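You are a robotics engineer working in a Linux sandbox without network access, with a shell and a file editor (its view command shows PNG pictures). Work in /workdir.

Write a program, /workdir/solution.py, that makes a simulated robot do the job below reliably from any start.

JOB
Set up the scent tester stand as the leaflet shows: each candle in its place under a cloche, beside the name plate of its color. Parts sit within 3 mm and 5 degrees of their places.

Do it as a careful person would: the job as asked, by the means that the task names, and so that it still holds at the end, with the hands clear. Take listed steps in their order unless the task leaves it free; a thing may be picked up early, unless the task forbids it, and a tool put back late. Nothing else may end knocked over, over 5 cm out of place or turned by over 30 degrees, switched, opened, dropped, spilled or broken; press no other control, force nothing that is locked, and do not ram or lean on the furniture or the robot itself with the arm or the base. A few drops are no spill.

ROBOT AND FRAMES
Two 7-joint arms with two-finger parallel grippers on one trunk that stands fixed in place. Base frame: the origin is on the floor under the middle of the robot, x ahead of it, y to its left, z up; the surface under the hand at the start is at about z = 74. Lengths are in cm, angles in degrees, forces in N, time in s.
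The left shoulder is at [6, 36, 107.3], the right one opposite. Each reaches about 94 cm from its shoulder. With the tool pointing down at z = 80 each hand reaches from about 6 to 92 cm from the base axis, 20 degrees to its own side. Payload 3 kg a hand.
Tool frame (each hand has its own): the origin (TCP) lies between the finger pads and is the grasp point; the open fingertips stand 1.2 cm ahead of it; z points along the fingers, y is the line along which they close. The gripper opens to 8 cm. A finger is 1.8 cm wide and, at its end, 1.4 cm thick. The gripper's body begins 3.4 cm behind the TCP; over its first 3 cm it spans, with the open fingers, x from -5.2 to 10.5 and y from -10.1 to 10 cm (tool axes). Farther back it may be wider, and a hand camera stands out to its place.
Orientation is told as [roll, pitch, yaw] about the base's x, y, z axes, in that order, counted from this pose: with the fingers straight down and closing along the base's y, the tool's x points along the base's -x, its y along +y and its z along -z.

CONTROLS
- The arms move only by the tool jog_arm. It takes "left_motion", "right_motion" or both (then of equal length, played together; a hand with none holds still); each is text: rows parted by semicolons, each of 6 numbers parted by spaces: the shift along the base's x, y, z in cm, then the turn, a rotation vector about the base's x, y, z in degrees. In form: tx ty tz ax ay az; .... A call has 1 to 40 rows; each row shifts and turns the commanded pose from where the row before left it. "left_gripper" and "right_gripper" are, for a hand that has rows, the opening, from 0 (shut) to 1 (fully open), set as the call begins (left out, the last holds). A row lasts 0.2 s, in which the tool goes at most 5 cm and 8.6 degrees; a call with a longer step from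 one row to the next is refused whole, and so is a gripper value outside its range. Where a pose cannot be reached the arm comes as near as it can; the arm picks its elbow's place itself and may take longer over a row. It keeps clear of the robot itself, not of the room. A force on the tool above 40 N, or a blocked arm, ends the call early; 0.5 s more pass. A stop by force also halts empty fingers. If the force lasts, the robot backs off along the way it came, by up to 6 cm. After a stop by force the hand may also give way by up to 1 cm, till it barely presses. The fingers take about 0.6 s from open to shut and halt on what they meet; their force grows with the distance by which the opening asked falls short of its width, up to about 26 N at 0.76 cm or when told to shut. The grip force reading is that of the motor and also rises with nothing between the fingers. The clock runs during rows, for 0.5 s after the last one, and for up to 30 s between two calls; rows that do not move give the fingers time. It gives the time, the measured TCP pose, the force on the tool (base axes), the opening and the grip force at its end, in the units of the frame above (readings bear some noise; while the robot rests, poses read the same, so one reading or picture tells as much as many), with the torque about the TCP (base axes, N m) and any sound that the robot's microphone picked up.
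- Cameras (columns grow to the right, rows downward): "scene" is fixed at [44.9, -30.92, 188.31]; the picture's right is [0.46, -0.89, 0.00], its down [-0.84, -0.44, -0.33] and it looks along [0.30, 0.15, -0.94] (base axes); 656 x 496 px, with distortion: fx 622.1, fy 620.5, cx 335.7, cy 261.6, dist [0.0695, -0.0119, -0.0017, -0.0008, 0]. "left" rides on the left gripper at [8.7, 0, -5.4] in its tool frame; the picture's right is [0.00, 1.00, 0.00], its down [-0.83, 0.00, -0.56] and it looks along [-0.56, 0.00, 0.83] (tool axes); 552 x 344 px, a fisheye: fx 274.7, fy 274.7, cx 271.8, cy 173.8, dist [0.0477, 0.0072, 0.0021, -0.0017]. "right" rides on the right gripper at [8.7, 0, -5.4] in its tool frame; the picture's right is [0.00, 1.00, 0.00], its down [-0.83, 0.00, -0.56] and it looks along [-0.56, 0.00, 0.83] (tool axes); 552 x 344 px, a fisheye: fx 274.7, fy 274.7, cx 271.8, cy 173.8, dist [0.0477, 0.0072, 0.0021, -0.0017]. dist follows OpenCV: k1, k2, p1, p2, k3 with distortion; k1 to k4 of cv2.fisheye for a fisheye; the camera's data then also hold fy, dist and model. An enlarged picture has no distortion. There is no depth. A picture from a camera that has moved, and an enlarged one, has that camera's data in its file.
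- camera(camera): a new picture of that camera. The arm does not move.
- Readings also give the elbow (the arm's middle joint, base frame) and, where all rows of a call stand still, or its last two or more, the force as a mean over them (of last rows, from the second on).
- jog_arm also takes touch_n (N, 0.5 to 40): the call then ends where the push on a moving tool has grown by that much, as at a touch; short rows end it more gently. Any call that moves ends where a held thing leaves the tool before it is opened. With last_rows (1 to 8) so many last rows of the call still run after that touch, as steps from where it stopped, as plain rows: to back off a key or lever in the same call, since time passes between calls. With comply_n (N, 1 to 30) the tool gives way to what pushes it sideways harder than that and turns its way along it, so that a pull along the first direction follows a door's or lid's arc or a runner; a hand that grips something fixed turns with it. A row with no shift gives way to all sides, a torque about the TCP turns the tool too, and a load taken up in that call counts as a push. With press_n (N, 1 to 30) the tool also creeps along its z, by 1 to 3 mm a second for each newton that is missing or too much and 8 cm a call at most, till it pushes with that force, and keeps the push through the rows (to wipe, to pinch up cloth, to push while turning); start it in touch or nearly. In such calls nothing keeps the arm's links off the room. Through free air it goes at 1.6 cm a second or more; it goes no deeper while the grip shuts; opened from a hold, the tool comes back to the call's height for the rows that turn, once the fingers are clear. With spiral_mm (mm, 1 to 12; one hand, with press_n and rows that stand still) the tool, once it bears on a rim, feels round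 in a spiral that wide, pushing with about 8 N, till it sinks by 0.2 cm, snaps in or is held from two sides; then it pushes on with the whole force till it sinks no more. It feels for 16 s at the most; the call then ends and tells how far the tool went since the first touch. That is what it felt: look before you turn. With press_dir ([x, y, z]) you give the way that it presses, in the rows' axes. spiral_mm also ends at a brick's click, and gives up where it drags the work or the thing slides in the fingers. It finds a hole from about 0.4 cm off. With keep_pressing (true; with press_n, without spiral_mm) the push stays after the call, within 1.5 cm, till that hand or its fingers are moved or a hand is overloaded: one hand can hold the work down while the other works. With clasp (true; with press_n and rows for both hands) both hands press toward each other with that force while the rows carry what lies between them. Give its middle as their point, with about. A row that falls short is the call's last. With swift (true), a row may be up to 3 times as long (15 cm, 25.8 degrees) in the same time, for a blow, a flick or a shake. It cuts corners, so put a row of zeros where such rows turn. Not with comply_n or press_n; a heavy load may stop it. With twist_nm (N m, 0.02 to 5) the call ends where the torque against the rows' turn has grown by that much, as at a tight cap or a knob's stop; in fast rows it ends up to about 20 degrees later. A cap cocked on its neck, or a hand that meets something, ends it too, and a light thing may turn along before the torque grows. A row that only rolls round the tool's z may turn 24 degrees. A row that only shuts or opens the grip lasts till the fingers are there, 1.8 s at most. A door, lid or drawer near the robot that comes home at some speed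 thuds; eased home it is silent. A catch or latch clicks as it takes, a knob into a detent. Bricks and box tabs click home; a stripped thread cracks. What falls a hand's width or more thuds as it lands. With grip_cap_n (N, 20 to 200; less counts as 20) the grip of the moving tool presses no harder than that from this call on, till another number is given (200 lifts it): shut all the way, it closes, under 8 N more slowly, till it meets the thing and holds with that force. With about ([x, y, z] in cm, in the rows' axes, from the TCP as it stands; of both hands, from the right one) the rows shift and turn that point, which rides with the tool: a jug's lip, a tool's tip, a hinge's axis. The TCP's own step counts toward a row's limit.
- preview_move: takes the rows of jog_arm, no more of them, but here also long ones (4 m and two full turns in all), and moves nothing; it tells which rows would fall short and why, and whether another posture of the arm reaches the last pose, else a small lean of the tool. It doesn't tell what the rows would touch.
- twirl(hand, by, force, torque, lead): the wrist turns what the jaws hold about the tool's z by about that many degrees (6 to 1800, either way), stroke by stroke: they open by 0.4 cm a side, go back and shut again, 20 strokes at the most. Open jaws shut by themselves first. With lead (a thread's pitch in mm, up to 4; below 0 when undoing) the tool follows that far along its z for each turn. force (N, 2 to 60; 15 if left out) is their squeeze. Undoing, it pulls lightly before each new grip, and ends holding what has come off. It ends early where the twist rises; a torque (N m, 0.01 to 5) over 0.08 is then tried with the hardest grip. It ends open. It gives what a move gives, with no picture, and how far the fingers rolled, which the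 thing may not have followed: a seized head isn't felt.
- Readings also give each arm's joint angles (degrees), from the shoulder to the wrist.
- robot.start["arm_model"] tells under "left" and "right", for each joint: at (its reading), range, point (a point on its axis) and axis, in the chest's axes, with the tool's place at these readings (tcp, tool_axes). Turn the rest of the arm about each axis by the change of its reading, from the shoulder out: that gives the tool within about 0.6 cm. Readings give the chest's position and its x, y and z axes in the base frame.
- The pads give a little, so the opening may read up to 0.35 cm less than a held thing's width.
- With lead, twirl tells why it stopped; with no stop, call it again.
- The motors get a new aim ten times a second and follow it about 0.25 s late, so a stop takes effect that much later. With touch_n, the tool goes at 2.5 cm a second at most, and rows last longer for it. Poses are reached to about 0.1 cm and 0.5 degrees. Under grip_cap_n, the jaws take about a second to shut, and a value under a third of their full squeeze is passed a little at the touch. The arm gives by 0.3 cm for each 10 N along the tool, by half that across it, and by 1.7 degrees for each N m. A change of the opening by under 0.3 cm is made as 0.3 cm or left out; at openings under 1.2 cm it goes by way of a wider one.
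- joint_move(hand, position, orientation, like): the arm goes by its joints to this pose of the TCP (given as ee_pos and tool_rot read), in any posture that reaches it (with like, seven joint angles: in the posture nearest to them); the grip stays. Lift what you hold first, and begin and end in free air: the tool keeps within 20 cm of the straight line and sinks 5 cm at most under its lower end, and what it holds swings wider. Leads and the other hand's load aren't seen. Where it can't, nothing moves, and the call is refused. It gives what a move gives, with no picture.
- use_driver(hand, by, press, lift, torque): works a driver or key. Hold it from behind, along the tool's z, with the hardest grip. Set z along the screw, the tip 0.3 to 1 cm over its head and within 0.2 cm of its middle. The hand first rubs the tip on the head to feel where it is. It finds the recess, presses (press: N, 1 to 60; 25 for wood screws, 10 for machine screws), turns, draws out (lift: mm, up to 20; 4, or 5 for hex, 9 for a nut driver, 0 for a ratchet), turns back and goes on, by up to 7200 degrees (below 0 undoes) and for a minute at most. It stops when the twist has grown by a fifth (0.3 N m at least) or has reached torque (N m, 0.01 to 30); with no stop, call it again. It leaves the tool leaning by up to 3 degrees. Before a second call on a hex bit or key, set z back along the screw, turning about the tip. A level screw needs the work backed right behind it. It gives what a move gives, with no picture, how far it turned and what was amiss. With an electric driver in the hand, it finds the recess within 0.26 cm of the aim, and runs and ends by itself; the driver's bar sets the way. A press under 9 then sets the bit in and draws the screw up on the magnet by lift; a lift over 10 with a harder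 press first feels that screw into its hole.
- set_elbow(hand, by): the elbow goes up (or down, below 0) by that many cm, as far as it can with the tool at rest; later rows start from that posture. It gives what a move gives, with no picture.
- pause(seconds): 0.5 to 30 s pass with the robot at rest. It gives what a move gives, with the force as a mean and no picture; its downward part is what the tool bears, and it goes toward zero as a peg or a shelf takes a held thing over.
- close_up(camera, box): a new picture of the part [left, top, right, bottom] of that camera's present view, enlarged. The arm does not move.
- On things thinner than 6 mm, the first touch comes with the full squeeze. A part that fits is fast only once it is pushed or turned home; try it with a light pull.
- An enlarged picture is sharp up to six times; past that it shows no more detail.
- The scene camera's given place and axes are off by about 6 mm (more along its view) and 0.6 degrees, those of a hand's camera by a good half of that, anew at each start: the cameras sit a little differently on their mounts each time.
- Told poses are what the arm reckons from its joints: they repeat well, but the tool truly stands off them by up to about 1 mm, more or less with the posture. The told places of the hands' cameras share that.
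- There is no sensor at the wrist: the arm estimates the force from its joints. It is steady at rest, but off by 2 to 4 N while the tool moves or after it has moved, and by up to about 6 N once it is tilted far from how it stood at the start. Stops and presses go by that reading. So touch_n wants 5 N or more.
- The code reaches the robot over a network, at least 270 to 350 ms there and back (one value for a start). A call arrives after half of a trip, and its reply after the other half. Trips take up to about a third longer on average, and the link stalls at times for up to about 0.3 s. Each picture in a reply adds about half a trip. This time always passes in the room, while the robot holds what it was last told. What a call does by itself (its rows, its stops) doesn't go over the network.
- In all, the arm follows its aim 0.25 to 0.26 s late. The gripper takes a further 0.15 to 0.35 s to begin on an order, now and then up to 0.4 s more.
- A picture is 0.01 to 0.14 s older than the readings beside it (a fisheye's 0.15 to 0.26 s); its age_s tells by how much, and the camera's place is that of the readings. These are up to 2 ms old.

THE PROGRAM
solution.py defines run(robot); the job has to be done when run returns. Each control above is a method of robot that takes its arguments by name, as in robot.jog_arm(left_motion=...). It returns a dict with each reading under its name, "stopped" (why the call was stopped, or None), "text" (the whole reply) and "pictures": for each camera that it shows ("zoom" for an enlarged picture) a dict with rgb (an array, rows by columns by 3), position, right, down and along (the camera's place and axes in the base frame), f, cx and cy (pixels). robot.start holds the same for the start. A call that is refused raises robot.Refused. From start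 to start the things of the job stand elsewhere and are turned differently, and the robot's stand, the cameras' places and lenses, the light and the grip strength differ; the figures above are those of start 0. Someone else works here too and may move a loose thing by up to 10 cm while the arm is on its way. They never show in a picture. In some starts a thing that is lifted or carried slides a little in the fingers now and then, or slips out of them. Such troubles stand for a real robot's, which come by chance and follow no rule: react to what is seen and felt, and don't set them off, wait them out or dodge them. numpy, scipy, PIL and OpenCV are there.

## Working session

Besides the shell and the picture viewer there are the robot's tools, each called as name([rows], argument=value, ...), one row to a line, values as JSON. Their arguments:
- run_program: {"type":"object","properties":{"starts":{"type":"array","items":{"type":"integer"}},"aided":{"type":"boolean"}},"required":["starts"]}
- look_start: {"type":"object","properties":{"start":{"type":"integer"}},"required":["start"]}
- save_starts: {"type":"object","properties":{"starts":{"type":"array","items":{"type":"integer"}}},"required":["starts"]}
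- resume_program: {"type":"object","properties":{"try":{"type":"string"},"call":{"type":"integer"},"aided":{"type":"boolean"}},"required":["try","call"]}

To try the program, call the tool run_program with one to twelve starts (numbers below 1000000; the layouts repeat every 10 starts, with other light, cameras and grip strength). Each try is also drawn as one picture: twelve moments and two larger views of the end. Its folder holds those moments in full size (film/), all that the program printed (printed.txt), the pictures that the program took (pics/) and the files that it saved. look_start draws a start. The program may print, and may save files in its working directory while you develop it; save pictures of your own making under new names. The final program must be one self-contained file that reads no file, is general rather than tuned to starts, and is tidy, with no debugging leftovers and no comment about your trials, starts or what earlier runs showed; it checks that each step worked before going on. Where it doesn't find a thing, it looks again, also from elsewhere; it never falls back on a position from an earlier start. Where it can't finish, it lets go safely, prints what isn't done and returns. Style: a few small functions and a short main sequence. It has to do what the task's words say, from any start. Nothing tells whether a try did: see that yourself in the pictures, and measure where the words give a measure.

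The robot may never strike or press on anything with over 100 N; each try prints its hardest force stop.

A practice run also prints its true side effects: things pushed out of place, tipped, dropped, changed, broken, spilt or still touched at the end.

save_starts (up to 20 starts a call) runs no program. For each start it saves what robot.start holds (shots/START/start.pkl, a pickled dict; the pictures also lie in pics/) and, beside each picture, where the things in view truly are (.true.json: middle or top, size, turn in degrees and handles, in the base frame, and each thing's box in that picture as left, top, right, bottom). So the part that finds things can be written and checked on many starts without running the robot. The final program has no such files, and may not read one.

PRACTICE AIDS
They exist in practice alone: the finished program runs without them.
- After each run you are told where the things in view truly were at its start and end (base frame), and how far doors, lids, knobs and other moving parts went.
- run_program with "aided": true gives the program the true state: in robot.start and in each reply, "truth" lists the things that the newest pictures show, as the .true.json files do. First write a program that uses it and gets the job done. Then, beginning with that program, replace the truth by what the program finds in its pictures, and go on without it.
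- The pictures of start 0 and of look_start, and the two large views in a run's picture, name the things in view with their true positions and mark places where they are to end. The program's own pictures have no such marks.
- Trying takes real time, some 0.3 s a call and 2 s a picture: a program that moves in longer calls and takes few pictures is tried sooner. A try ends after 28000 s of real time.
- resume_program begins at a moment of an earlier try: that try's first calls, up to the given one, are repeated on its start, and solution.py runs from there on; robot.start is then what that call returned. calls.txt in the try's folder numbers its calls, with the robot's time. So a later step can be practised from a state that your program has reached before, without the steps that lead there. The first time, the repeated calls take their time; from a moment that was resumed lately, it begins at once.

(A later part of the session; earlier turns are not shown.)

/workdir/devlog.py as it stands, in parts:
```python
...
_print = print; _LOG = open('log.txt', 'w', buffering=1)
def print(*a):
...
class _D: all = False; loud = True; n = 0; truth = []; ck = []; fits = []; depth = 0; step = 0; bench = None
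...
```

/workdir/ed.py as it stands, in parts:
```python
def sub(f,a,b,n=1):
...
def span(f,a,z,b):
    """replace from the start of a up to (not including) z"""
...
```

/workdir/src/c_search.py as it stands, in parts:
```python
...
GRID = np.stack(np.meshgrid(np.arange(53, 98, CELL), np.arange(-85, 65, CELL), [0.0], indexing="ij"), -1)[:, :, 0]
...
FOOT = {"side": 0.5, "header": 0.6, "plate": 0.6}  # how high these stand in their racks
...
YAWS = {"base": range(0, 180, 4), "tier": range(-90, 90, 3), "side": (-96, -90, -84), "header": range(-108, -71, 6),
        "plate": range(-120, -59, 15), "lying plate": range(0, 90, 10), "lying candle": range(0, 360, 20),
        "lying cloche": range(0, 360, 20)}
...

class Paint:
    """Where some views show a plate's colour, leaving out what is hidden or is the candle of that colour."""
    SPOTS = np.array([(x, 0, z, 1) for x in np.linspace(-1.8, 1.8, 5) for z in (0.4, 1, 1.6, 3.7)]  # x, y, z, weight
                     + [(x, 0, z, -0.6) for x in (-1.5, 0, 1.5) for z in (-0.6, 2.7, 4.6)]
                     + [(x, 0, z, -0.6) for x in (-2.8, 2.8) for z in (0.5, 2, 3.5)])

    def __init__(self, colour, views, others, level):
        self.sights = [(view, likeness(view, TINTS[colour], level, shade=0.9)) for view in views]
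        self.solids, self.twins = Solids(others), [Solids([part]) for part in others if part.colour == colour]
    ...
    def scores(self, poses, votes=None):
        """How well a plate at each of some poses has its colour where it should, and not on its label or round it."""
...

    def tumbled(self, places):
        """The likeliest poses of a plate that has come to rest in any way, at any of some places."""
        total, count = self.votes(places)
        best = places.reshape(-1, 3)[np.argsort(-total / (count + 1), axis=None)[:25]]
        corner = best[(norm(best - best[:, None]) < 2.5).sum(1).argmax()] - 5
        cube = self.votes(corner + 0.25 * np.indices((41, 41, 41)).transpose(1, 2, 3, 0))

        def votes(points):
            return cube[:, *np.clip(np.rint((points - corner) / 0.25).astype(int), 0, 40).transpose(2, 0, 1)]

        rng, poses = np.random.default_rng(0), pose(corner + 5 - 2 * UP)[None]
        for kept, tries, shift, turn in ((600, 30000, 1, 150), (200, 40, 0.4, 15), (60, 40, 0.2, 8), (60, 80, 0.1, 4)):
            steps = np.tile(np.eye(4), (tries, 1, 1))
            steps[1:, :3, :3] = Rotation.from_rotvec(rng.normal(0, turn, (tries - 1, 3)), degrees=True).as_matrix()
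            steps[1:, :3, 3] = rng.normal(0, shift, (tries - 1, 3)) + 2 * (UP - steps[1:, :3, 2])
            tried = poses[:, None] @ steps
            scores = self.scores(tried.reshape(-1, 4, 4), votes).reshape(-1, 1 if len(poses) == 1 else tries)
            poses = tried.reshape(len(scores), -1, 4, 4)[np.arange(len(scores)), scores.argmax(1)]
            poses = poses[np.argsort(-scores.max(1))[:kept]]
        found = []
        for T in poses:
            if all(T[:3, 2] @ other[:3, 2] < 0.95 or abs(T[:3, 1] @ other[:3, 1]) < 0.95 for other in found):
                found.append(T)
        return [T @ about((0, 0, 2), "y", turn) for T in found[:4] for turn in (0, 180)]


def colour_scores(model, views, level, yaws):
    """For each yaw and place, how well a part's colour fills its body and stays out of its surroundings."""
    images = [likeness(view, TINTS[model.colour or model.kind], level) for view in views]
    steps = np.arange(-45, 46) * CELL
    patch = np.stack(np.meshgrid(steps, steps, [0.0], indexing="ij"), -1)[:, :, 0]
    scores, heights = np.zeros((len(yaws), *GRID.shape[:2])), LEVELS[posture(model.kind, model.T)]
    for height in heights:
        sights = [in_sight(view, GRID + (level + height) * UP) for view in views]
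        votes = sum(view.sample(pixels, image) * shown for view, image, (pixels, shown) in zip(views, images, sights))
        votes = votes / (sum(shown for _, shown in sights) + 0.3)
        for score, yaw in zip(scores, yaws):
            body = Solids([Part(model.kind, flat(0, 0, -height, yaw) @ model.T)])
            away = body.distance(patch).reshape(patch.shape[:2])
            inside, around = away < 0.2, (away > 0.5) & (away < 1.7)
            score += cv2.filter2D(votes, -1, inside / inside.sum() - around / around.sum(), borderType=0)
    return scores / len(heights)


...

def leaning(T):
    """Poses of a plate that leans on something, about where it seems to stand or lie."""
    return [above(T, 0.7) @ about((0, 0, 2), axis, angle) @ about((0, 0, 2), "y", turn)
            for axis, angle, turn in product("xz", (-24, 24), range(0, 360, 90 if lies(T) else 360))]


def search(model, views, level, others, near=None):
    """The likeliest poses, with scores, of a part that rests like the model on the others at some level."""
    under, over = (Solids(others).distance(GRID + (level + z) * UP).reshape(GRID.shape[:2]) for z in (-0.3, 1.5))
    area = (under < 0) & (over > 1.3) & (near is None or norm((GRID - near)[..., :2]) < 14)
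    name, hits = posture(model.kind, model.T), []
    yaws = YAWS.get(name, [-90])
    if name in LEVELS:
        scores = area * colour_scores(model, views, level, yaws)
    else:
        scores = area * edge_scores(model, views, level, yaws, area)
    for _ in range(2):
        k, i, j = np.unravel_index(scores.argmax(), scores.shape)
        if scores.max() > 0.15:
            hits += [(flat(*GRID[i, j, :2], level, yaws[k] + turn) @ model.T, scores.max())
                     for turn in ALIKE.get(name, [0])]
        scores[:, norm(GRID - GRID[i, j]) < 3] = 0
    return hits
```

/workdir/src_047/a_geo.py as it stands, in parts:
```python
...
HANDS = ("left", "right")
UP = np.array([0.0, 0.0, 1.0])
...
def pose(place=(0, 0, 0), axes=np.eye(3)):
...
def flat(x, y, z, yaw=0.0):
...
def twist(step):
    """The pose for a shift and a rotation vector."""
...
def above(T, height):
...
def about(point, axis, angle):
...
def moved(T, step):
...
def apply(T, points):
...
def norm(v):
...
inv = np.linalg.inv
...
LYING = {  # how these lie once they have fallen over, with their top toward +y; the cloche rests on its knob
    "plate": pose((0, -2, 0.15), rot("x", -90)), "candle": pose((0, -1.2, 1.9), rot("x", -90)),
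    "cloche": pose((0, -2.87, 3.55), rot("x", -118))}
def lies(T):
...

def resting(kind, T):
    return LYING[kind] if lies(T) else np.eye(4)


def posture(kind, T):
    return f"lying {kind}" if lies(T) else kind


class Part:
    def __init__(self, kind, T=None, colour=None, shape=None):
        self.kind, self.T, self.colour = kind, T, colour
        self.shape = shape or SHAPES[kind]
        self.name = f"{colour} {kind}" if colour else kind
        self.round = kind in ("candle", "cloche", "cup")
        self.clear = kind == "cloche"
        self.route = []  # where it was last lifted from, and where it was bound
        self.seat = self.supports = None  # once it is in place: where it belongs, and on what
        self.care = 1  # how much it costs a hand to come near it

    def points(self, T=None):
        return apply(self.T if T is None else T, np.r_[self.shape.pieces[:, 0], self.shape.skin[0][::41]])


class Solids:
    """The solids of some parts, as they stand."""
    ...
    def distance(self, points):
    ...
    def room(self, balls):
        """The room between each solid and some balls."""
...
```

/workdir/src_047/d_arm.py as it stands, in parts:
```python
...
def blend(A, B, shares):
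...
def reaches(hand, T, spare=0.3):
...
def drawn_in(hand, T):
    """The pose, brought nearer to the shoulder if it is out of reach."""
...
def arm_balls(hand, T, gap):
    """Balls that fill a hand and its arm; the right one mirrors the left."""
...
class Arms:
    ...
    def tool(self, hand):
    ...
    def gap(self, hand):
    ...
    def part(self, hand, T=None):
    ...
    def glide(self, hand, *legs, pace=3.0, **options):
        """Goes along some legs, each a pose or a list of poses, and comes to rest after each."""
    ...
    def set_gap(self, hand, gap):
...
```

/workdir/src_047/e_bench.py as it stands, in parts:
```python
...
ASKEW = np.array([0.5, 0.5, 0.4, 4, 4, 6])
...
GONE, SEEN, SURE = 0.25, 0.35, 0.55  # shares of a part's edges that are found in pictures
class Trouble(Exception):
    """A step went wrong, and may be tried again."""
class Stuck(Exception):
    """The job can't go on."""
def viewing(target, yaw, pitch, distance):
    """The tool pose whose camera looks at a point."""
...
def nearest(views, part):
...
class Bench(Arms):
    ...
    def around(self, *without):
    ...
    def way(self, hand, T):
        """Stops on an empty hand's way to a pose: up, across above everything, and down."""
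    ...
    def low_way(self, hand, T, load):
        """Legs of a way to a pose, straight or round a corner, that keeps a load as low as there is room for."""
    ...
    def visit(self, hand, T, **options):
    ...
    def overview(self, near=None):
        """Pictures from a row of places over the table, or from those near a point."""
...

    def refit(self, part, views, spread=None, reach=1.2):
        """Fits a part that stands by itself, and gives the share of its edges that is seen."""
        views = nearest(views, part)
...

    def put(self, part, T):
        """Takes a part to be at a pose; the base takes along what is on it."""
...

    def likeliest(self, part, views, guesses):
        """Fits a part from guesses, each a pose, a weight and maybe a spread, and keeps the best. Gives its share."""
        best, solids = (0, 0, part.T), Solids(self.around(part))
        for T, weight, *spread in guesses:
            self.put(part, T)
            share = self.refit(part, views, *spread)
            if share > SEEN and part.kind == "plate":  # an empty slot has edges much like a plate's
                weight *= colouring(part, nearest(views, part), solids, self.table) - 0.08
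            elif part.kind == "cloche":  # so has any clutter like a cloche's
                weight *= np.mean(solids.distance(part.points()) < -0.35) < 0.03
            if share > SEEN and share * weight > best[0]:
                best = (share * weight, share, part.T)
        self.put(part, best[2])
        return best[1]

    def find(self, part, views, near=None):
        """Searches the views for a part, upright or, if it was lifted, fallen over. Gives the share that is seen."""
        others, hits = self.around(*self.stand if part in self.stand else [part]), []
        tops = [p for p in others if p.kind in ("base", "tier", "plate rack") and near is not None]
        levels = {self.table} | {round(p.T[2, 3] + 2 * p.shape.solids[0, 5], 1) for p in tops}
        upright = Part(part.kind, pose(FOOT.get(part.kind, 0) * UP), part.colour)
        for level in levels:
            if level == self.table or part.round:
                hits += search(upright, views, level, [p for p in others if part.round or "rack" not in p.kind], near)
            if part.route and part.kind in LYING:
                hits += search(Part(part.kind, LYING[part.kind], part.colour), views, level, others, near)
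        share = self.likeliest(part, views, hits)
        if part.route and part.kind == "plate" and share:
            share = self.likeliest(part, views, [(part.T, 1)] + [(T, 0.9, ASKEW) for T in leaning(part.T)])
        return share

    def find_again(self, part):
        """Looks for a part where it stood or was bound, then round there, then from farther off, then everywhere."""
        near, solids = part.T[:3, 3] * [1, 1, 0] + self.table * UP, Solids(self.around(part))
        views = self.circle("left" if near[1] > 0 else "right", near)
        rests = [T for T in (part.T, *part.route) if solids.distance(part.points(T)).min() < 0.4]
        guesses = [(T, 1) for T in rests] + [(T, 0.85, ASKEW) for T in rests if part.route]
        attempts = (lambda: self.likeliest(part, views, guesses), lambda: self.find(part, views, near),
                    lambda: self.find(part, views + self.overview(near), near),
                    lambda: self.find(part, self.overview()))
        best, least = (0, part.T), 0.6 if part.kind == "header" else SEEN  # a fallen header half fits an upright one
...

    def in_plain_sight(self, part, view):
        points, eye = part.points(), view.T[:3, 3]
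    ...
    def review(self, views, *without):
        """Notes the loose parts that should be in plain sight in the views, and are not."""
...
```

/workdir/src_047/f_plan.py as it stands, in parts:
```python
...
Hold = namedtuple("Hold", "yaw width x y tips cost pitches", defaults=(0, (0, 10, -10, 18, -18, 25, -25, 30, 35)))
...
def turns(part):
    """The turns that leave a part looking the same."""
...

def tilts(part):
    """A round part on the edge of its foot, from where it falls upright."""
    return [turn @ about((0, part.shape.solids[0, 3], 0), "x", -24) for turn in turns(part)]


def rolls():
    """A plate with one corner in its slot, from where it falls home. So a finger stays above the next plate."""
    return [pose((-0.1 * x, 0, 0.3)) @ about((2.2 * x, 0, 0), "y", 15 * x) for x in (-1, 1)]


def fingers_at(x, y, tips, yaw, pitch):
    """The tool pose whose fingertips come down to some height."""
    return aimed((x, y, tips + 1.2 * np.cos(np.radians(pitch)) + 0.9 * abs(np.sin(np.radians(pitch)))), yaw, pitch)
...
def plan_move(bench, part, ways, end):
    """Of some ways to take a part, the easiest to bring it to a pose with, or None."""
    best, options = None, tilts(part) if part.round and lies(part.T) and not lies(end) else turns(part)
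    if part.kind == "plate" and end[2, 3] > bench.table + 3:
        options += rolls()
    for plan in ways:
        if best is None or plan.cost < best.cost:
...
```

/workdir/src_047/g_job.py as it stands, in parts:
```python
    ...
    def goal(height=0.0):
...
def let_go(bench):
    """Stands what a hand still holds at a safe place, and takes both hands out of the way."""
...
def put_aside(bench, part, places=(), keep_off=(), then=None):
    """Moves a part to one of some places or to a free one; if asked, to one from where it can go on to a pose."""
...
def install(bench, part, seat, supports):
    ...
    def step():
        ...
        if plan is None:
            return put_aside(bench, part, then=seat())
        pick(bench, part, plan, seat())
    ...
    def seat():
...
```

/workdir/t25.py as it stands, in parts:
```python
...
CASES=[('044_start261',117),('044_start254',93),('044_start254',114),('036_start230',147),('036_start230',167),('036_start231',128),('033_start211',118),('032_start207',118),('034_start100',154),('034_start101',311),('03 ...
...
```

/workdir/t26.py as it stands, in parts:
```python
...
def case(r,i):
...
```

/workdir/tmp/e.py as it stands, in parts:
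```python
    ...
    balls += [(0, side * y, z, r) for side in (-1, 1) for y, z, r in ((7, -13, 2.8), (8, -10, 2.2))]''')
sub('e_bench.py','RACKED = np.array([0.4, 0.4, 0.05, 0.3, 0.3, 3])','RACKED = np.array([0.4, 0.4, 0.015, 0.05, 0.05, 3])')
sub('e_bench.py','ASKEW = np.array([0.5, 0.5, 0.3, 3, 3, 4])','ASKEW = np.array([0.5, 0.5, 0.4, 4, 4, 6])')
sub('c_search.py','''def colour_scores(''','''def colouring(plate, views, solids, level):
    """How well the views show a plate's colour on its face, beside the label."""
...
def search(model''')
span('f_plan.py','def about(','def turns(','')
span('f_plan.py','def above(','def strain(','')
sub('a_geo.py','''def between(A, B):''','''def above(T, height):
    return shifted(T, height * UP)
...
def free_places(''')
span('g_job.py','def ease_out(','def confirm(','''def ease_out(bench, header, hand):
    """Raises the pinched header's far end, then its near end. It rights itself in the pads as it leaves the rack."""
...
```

```bash
cd /workdir && python - <<'EOF'
from ed import *
span('a_geo.py','def resting(','class Part','''def posture(kind, T):
    if lies(T) and kind == "plate" and abs(T[2, 1]) < 0.7:
        return "upended plate"
    return f"lying {kind}" if lies(T) else kind


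def resting(kind, T):
    """How a part that is at some pose can rest on the table with little turning."""
    if posture(kind, T) == "upended plate":
        quarters = round(np.degrees(np.arctan2(-T[2, 0], T[2, 2])) / 90)
        return above(about((0, 0, 2), "y", 90 * quarters), 0.2 * (quarters % 2))
    return LYING[kind] if lies(T) else np.eye(4)


''')
span('c_search.py','def leaning(T)','def search(','')
span('c_search.py','''    def tumbled(self''','def colour_scores','''    def tumbled(self, places):
        """The likeliest poses of a plate that has come to rest in any way, at any of some places."""
        total, count = self.votes(places)
        best = places.reshape(-1, 3)[np.argsort(-total / (count + 1), axis=None)[:25]]
        middle = best[(norm(best - best[:, None]) < 2.5).sum(1).argmax()]
        cube = self.votes(middle + (np.indices((41, 41, 41)).transpose(1, 2, 3, 0) - 20) / 4)

        def votes(points):
            i, j, k = np.clip(np.rint((points - middle) * 4).astype(int) + 20, 0, 40).transpose(2, 0, 1)
            return cube[:, i, j, k]

        poses = pose(middle - 2 * UP) @ jitters(30000, 1, 150)
        for kept, shift, turn in ((600, 0.4, 15), (200, 0.2, 8), (60, 0.1, 4)):
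            tried = poses[np.argsort(-self.scores(poses, votes))[:kept], None] @ jitters(50, shift, turn)
            poses = tried[range(kept), self.scores(tried.reshape(-1, 4, 4), votes).reshape(kept, -1).argmax(1)]
        found = []
        for T in poses[np.argsort(-self.scores(poses, votes))]:
            if all(T[:3, 2] @ other[:3, 2] < 0.95 or abs(T[:3, 1] @ other[:3, 1]) < 0.95 for other in found):
                found.append(T if T[0, 1] > T[2, 1] else T @ flat(0, 0, 0, 180))  # its back is down or away
        return [T @ about((0, 0, 2), "y", turn) for T in found[:4] for turn in (0, 180)]


''')
sub('c_search.py','''class Paint:''','''def jitters(count, shift, turn):
    """Random moves of a plate about its middle; the first is none."""
    steps = np.random.default_rng(0).normal(size=(count, 6)) * np.repeat([shift, turn], 3)
    return [about((0, 0, 2), "x", 0)] + [pose(2 * UP) @ twist(step) @ pose(-2 * UP) for step in steps[1:]]


class Paint:''')
sub('c_search.py','''[about((0, 0, 2), "x", 0)] + [''','''[np.eye(4)] + [''')

span('e_bench.py','    def likeliest(','    def in_plain_sight','''    def likeliest(self, part, views, guesses):
        """Fits a part from guesses, each a pose, a weight and maybe a spread, and keeps the best. Gives its share."""
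        best, others = (0, 0, part.T), self.around(part)
        for T, weight, *spread in guesses:
            self.put(part, T)
            share = self.refit(part, views, *spread)
            if share > SEEN:
                weight *= self.credible(part, nearest(views, part), others)
            if share > SEEN and share * weight > best[0]:
                best = (share * weight, share, part.T)
        self.put(part, best[2])
        return best[1]

    def credible(self, part, views, others):
        """How far to trust a fit: an empty slot has edges much like a plate's, and any clutter like a cloche's."""
        if part.kind == "plate":
            return Paint(part.colour, views, others, self.table).scores(part.T[None])[0] - 0.05
        if part.kind == "cloche":
            solids, core = Solids(others), apply(part.T, np.outer((0, 3) if lies(part.T) else [3], UP))
            return np.mean(solids.distance(part.points()) < -0.35) < 0.03 and solids.distance(core).min() > 0.8
        return 1

    def find(self, part, views, near=None):
        """Searches the views for a part, upright or, if it was lifted, fallen over. Gives the share that is seen."""
        others, hits = self.around(*self.stand if part in self.stand else [part]), []
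        tops = [p for p in others if p.kind in ("base", "tier", "plate rack") and near is not None]
        levels = {self.table} | {round(p.T[2, 3] + 2 * p.shape.solids[0, 5], 1) for p in tops}
        upright = Part(part.kind, pose(FOOT.get(part.kind, 0) * UP), part.colour)
        for level in levels:
            if level == self.table or part.round:
                hits += search(upright, views, level, [p for p in others if part.round or "rack" not in p.kind], near)
            if part.route and part.kind in LYING:
                hits += search(Part(part.kind, LYING[part.kind], part.colour), views, level, others, near)
        if part.route and part.kind == "plate":
            places = GRID[::2, ::2][region(near)[::2, ::2], None] + np.outer(self.table + np.arange(0.3, 14), UP)
            tumbled = Paint(part.colour, views, [p for p in others if not p.clear], self.table).tumbled(places)
            hits = [(T, 1) for T, _ in hits] + [(T, 0.85, ASKEW) for T in tumbled]
        return self.likeliest(part, views, hits)

    def find_again(self, part):
        """Looks for a part where it stood or was bound, then round there, then from farther off, then everywhere."""
        near, solids = part.T[:3, 3] * [1, 1, 0] + self.table * UP, Solids(self.around(part))
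        views = self.look_round(near + 3 * UP, solids)
        rests = [T for T in (part.T, *part.route) if solids.distance(part.points(T)).min() < 0.4]
        guesses = [(T, 1) for T in rests] + [(T, 0.85, ASKEW) for T in rests if part.route]
        attempts = (lambda: self.likeliest(part, views, guesses), lambda: self.find(part, views, near),
                    lambda: self.find(part, views + self.overview(near), near),
                    lambda: self.find(part, self.overview()))
        best, least = (0, part.T), 0.6 if part.kind == "header" else SEEN  # a fallen header half fits an upright one
        for attempt in attempts:
            if best[0] < max(SURE, least):
                best = max(best, (attempt(), part.T), key=lambda found: found[0])
        if best[0] < least:
            raise Stuck(f"the {part.name} is not to be seen in a state in which it can be taken")
        self.put(part, best[1])
        self.review(views, part)

''')
sub('e_bench.py','''    def refit(self''','''    def look_round(self, target, solids):
        """Pictures of a point from above and from four sides, each as slanting as there is reach and room for."""
        hands, stops = HANDS if target[1] > 0 else HANDS[::-1], []
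        for yaw, most in ((0, -20), (-100, 20), (-35, 20), (35, 20), (100, 20)):
            ways = ((hand, self.way(hand, viewing(target, yaw, pitch, distance))[1:])
                    for pitch in range(most, -30, -8) for distance in (28, 34) for hand in hands)
            stops += islice(((hand, T) for hand, (over, T) in ways if reaches(hand, T) and all(
                solids.room(arm_balls(hand, P, 8)).min() > 2.5 for P in blend(over, T, (0.3, 0.6, 1)))), 1)
        return [self.visit(hand, T, gap=8) for hand, T in sorted(stops, key=lambda stop: stop[0])]

    def refit(self''')
sub('c_search.py','''def search(model''','''def region(near):
    """The places on the grid that are near a point, or all."""
    return norm((GRID - near)[..., :2]) < 14 if near is not None else np.ones(GRID.shape[:2], bool)


def search(model''')
sub('c_search.py','''(near is None or norm((GRID - near)[..., :2]) < 14)''','region(near)')

sub('f_plan.py','''    "lying candle"''','''    "upended plate": [Hold(yaw, 0.3, 0, 0, tips, tips) for yaw in (0, 180) for tips in (1.1, 1.8, 2.4, 3)],
    "lying candle"''')
span('f_plan.py','def tilts(part)','def rolls','''def tilts(part):
    """A round part on the edge of its foot, from where it falls upright."""
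    return [turn @ about((0, part.shape.solids[0, 3], 0), "x", -24) for turn in turns(part)]


def topples(part):
    """An upended plate at a slant, from where it falls flat."""
    rest = resting(part.kind, part.T)
    return [inv(rest) @ about((0, 0, 0), "x", angle) @ rest for angle in (-12, 12)]


''')
span('f_plan.py','    best, options = None, tilts(part)','    for plan in ways','''    best, options = None, turns(part)
    if part.round and lies(part.T) and not lies(end):
        options = tilts(part)
    elif part.kind == "plate" and end[2, 3] > bench.table + 4.4:
        options += rolls()
    elif posture(part.kind, part.T) == "upended plate":
        options = topples(part)
''')
sub('g_job.py','''            return put_aside(bench, part, then=seat())''','''            return put_aside(bench, part, then=None if posture(part.kind, part.T) == "upended plate" else seat())''')
EOF
grep -n "def near\|near" src/e_bench.py src/c_search.py | head -20; cat > t27.py <<'EOF'
"""offline: find on old drop views"""
from t26 import *
for r,i in CASES[int(sys.argv[1]):int(sys.argv[2])]:
    p,V,O,tc,tilt=case(r,i); level=O[0].T[2,3]; t0=time.time(); near=p.T[:3,3].copy() if tc is None else tc+[3,-4,0]
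    b=Bench.__new__(Bench); b.parts=O[1:]+[p]; b.table=level; b.stand=[]; p.route=[p.T]
    sh=b.find(p,V,near); c=apply(p.T,[0,0,2])
    print(r,i,p.colour,'tilt',tilt,f'{time.time()-t0:.0f}s sh {sh:.2f} e {np.nan if tc is None else norm(c-tc):.1f} t {np.degrees(np.arccos(p.T[2,2])):.0f}',posture('plate',p.T))
EOF
export OMP_NUM_THREADS=1 OPENBLAS_NUM_THREADS=1; (python t27.py 0 11 > /tmp/o1 2>&1 & python t27.py 11 22 > /tmp/o2 2>&1; wait); cat /tmp/o1 /tmp/o2
```

```text
src/e_bench.py:42:def nearest(views, part):
src/e_bench.py:117:    def overview(self, near=None):
src/e_bench.py:118:        """Pictures from a row of places over the table, or from those near a point."""
src/e_bench.py:120:                if near is None or abs(y - near[1]) < 30]
src/e_bench.py:140:        views = nearest(views, part)
src/e_bench.py:163:                weight *= self.credible(part, nearest(views, part), others)
src/e_bench.py:178:    def find(self, part, views, near=None):
src/e_bench.py:181:        tops = [p for p in others if p.kind in ("base", "tier", "plate rack") and near is not None]
src/e_bench.py:186:                hits += search(upright, views, level, [p for p in others if part.round or "rack" not in p.kind], near)
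src/e_bench.py:188:                hits += search(Part(part.kind, LYING[part.kind], part.colour), views, level, others, near)
src/e_bench.py:190:            places = GRID[::2, ::2][region(near)[::2, ::2], None] + np.outer(self.table + np.arange(0.3, 14), UP)
src/e_bench.py:197:        near, solids = part.T[:3, 3] * [1, 1, 0] + self.table * UP, Solids(self.around(part))
src/e_bench.py:198:        views = self.look_round(near + 3 * UP, solids)
src/e_bench.py:201:        attempts = (lambda: self.likeliest(part, views, guesses), lambda: self.find(part, views, near),
src/e_bench.py:202:                    lambda: self.find(part, views + self.overview(near), near),
src/c_search.py:25:    """For each pixel, how near its colour is to a tint."""
src/c_search.py:127:def region(near):
src/c_search.py:128:    """The places on the grid that are near a point, or all."""
src/c_search.py:129:    return norm((GRID - near)[..., :2]) < 14 if near is not None else np.ones(GRID.shape[:2], bool)
src/c_search.py:132:def search(model, views, level, others, near=None):
044_start261 117 yellow tilt 56 11s sh 0.59 e 0.1 t 55 upended plate
044_start254 93 green tilt 0 11s sh 0.56 e 1.2 t 33 plate
044_start254 114 green tilt 66 11s sh 0.52 e 0.7 t 84 upended plate
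036_start230 147 pink tilt None 11s sh 0.56 e nan t 156 upended plate
036_start230 167 pink tilt None 11s sh 0.74 e nan t 90 lying plate
036_start231 128 yellow tilt 90 12s sh 0.72 e 0.1 t 89 lying plate
033_start211 118 yellow tilt 84 11s sh 0.67 e 0.0 t 85 lying plate
032_start207 118 yellow tilt 0 11s sh 0.61 e 0.1 t 0 plate
034_start100 154 yellow tilt 90 12s sh 0.78 e 0.1 t 90 lying plate
034_start101 311 yellow tilt 90 11s sh 0.79 e 0.1 t 90 lying plate
034_start103 190 yellow tilt 150 9s sh 0.60 e 0.7 t 84 upended plate
034_start107 158 yellow tilt 0 10s sh 0.60 e 0.5 t 0 plate
035_start223 125 purple tilt 90 12s sh 0.68 e 0.2 t 90 lying plate
035_start224 104 purple tilt 31 11s sh 0.65 e 0.2 t 32 plate
035_start224 341 pink tilt None 12s sh 0.66 e nan t 90 lying plate
035_start226 127 pink tilt 112 12s sh 0.74 e 4.9 t 89 lying plate
035_start226 164 yellow tilt 112 12s sh 0.79 e 0.1 t 113 lying plate
035_start227 91 green tilt 90 11s sh 0.65 e 0.1 t 89 lying plate
035_start227 185 yellow tilt 90 13s sh 0.71 e 0.2 t 85 lying plate
035_start229 96 green tilt 113 15s sh 0.39 e 1.2 t 99 lying plate
035_start229 381 purple tilt 90 14s sh 0.75 e 0.2 t 91 lying plate
035_start223 102 green tilt 8 11s sh 0.56 e 0.1 t 13 plate
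```

```bash
cd /workdir && cat > x4.py <<'EOF'

_KINDS = {'plate': (1, 2, 2)}; _LAST = 'yellow plate'
_rng = np.random.default_rng(int(_tm.time() * 1e6) % 99991); _left = {}; _carry0 = carry; _D.verbose = False
def carry(b, part, hand, goal, far=False, **o):
    if far and part.kind in _KINDS and b.load and len(b.stand) >= 6 and goal[2, 3] > b.table + 6.5:
        n = _left.setdefault(part, int(_rng.choice(_KINDS[part.kind])))
        if n:
            _left[part] -= 1; grip = inv(part.T) @ b.tool(hand); legs = b.low_way(hand, drawn_in(hand, goal @ grip), part)
            u = _rng.uniform(-0.25, 1.08); k = int(np.clip(u, 0, 1) * len(legs[1]))
            if k: b.glide(hand, legs[0], legs[1][:k], pace=2.5)
            b.glide(hand, moved(b.tool(hand), np.r_[_rng.normal(size=2) * .15, 0, _rng.normal(size=3) * 1.5]), pace=1)
            part.T = b.tool(hand) @ inv(grip); b.set_gap(hand, b.gap(hand) + 1.2); b.load = None
            raise Trouble(f'INJ {part.name} u={u:.2f} at {part.T[:3, 3].round()}')
    return _carry0(b, part, hand, goal, far, **o)
_install0 = install
def install(b, part, *a):
    _D.loud = False
    try: r = _install0(b, part, *a)
    except Stuck as e:
        _print('SKIP', e); print('SKIP', e); b.lost = []; b.parts.remove(part); let_go(b); r = None; _D.depth = 0
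    if part.name == _LAST: raise SystemExit
    return r
EOF
python build.py extra=x4.py && cp -r src src_048
```

```text
(no output)
```

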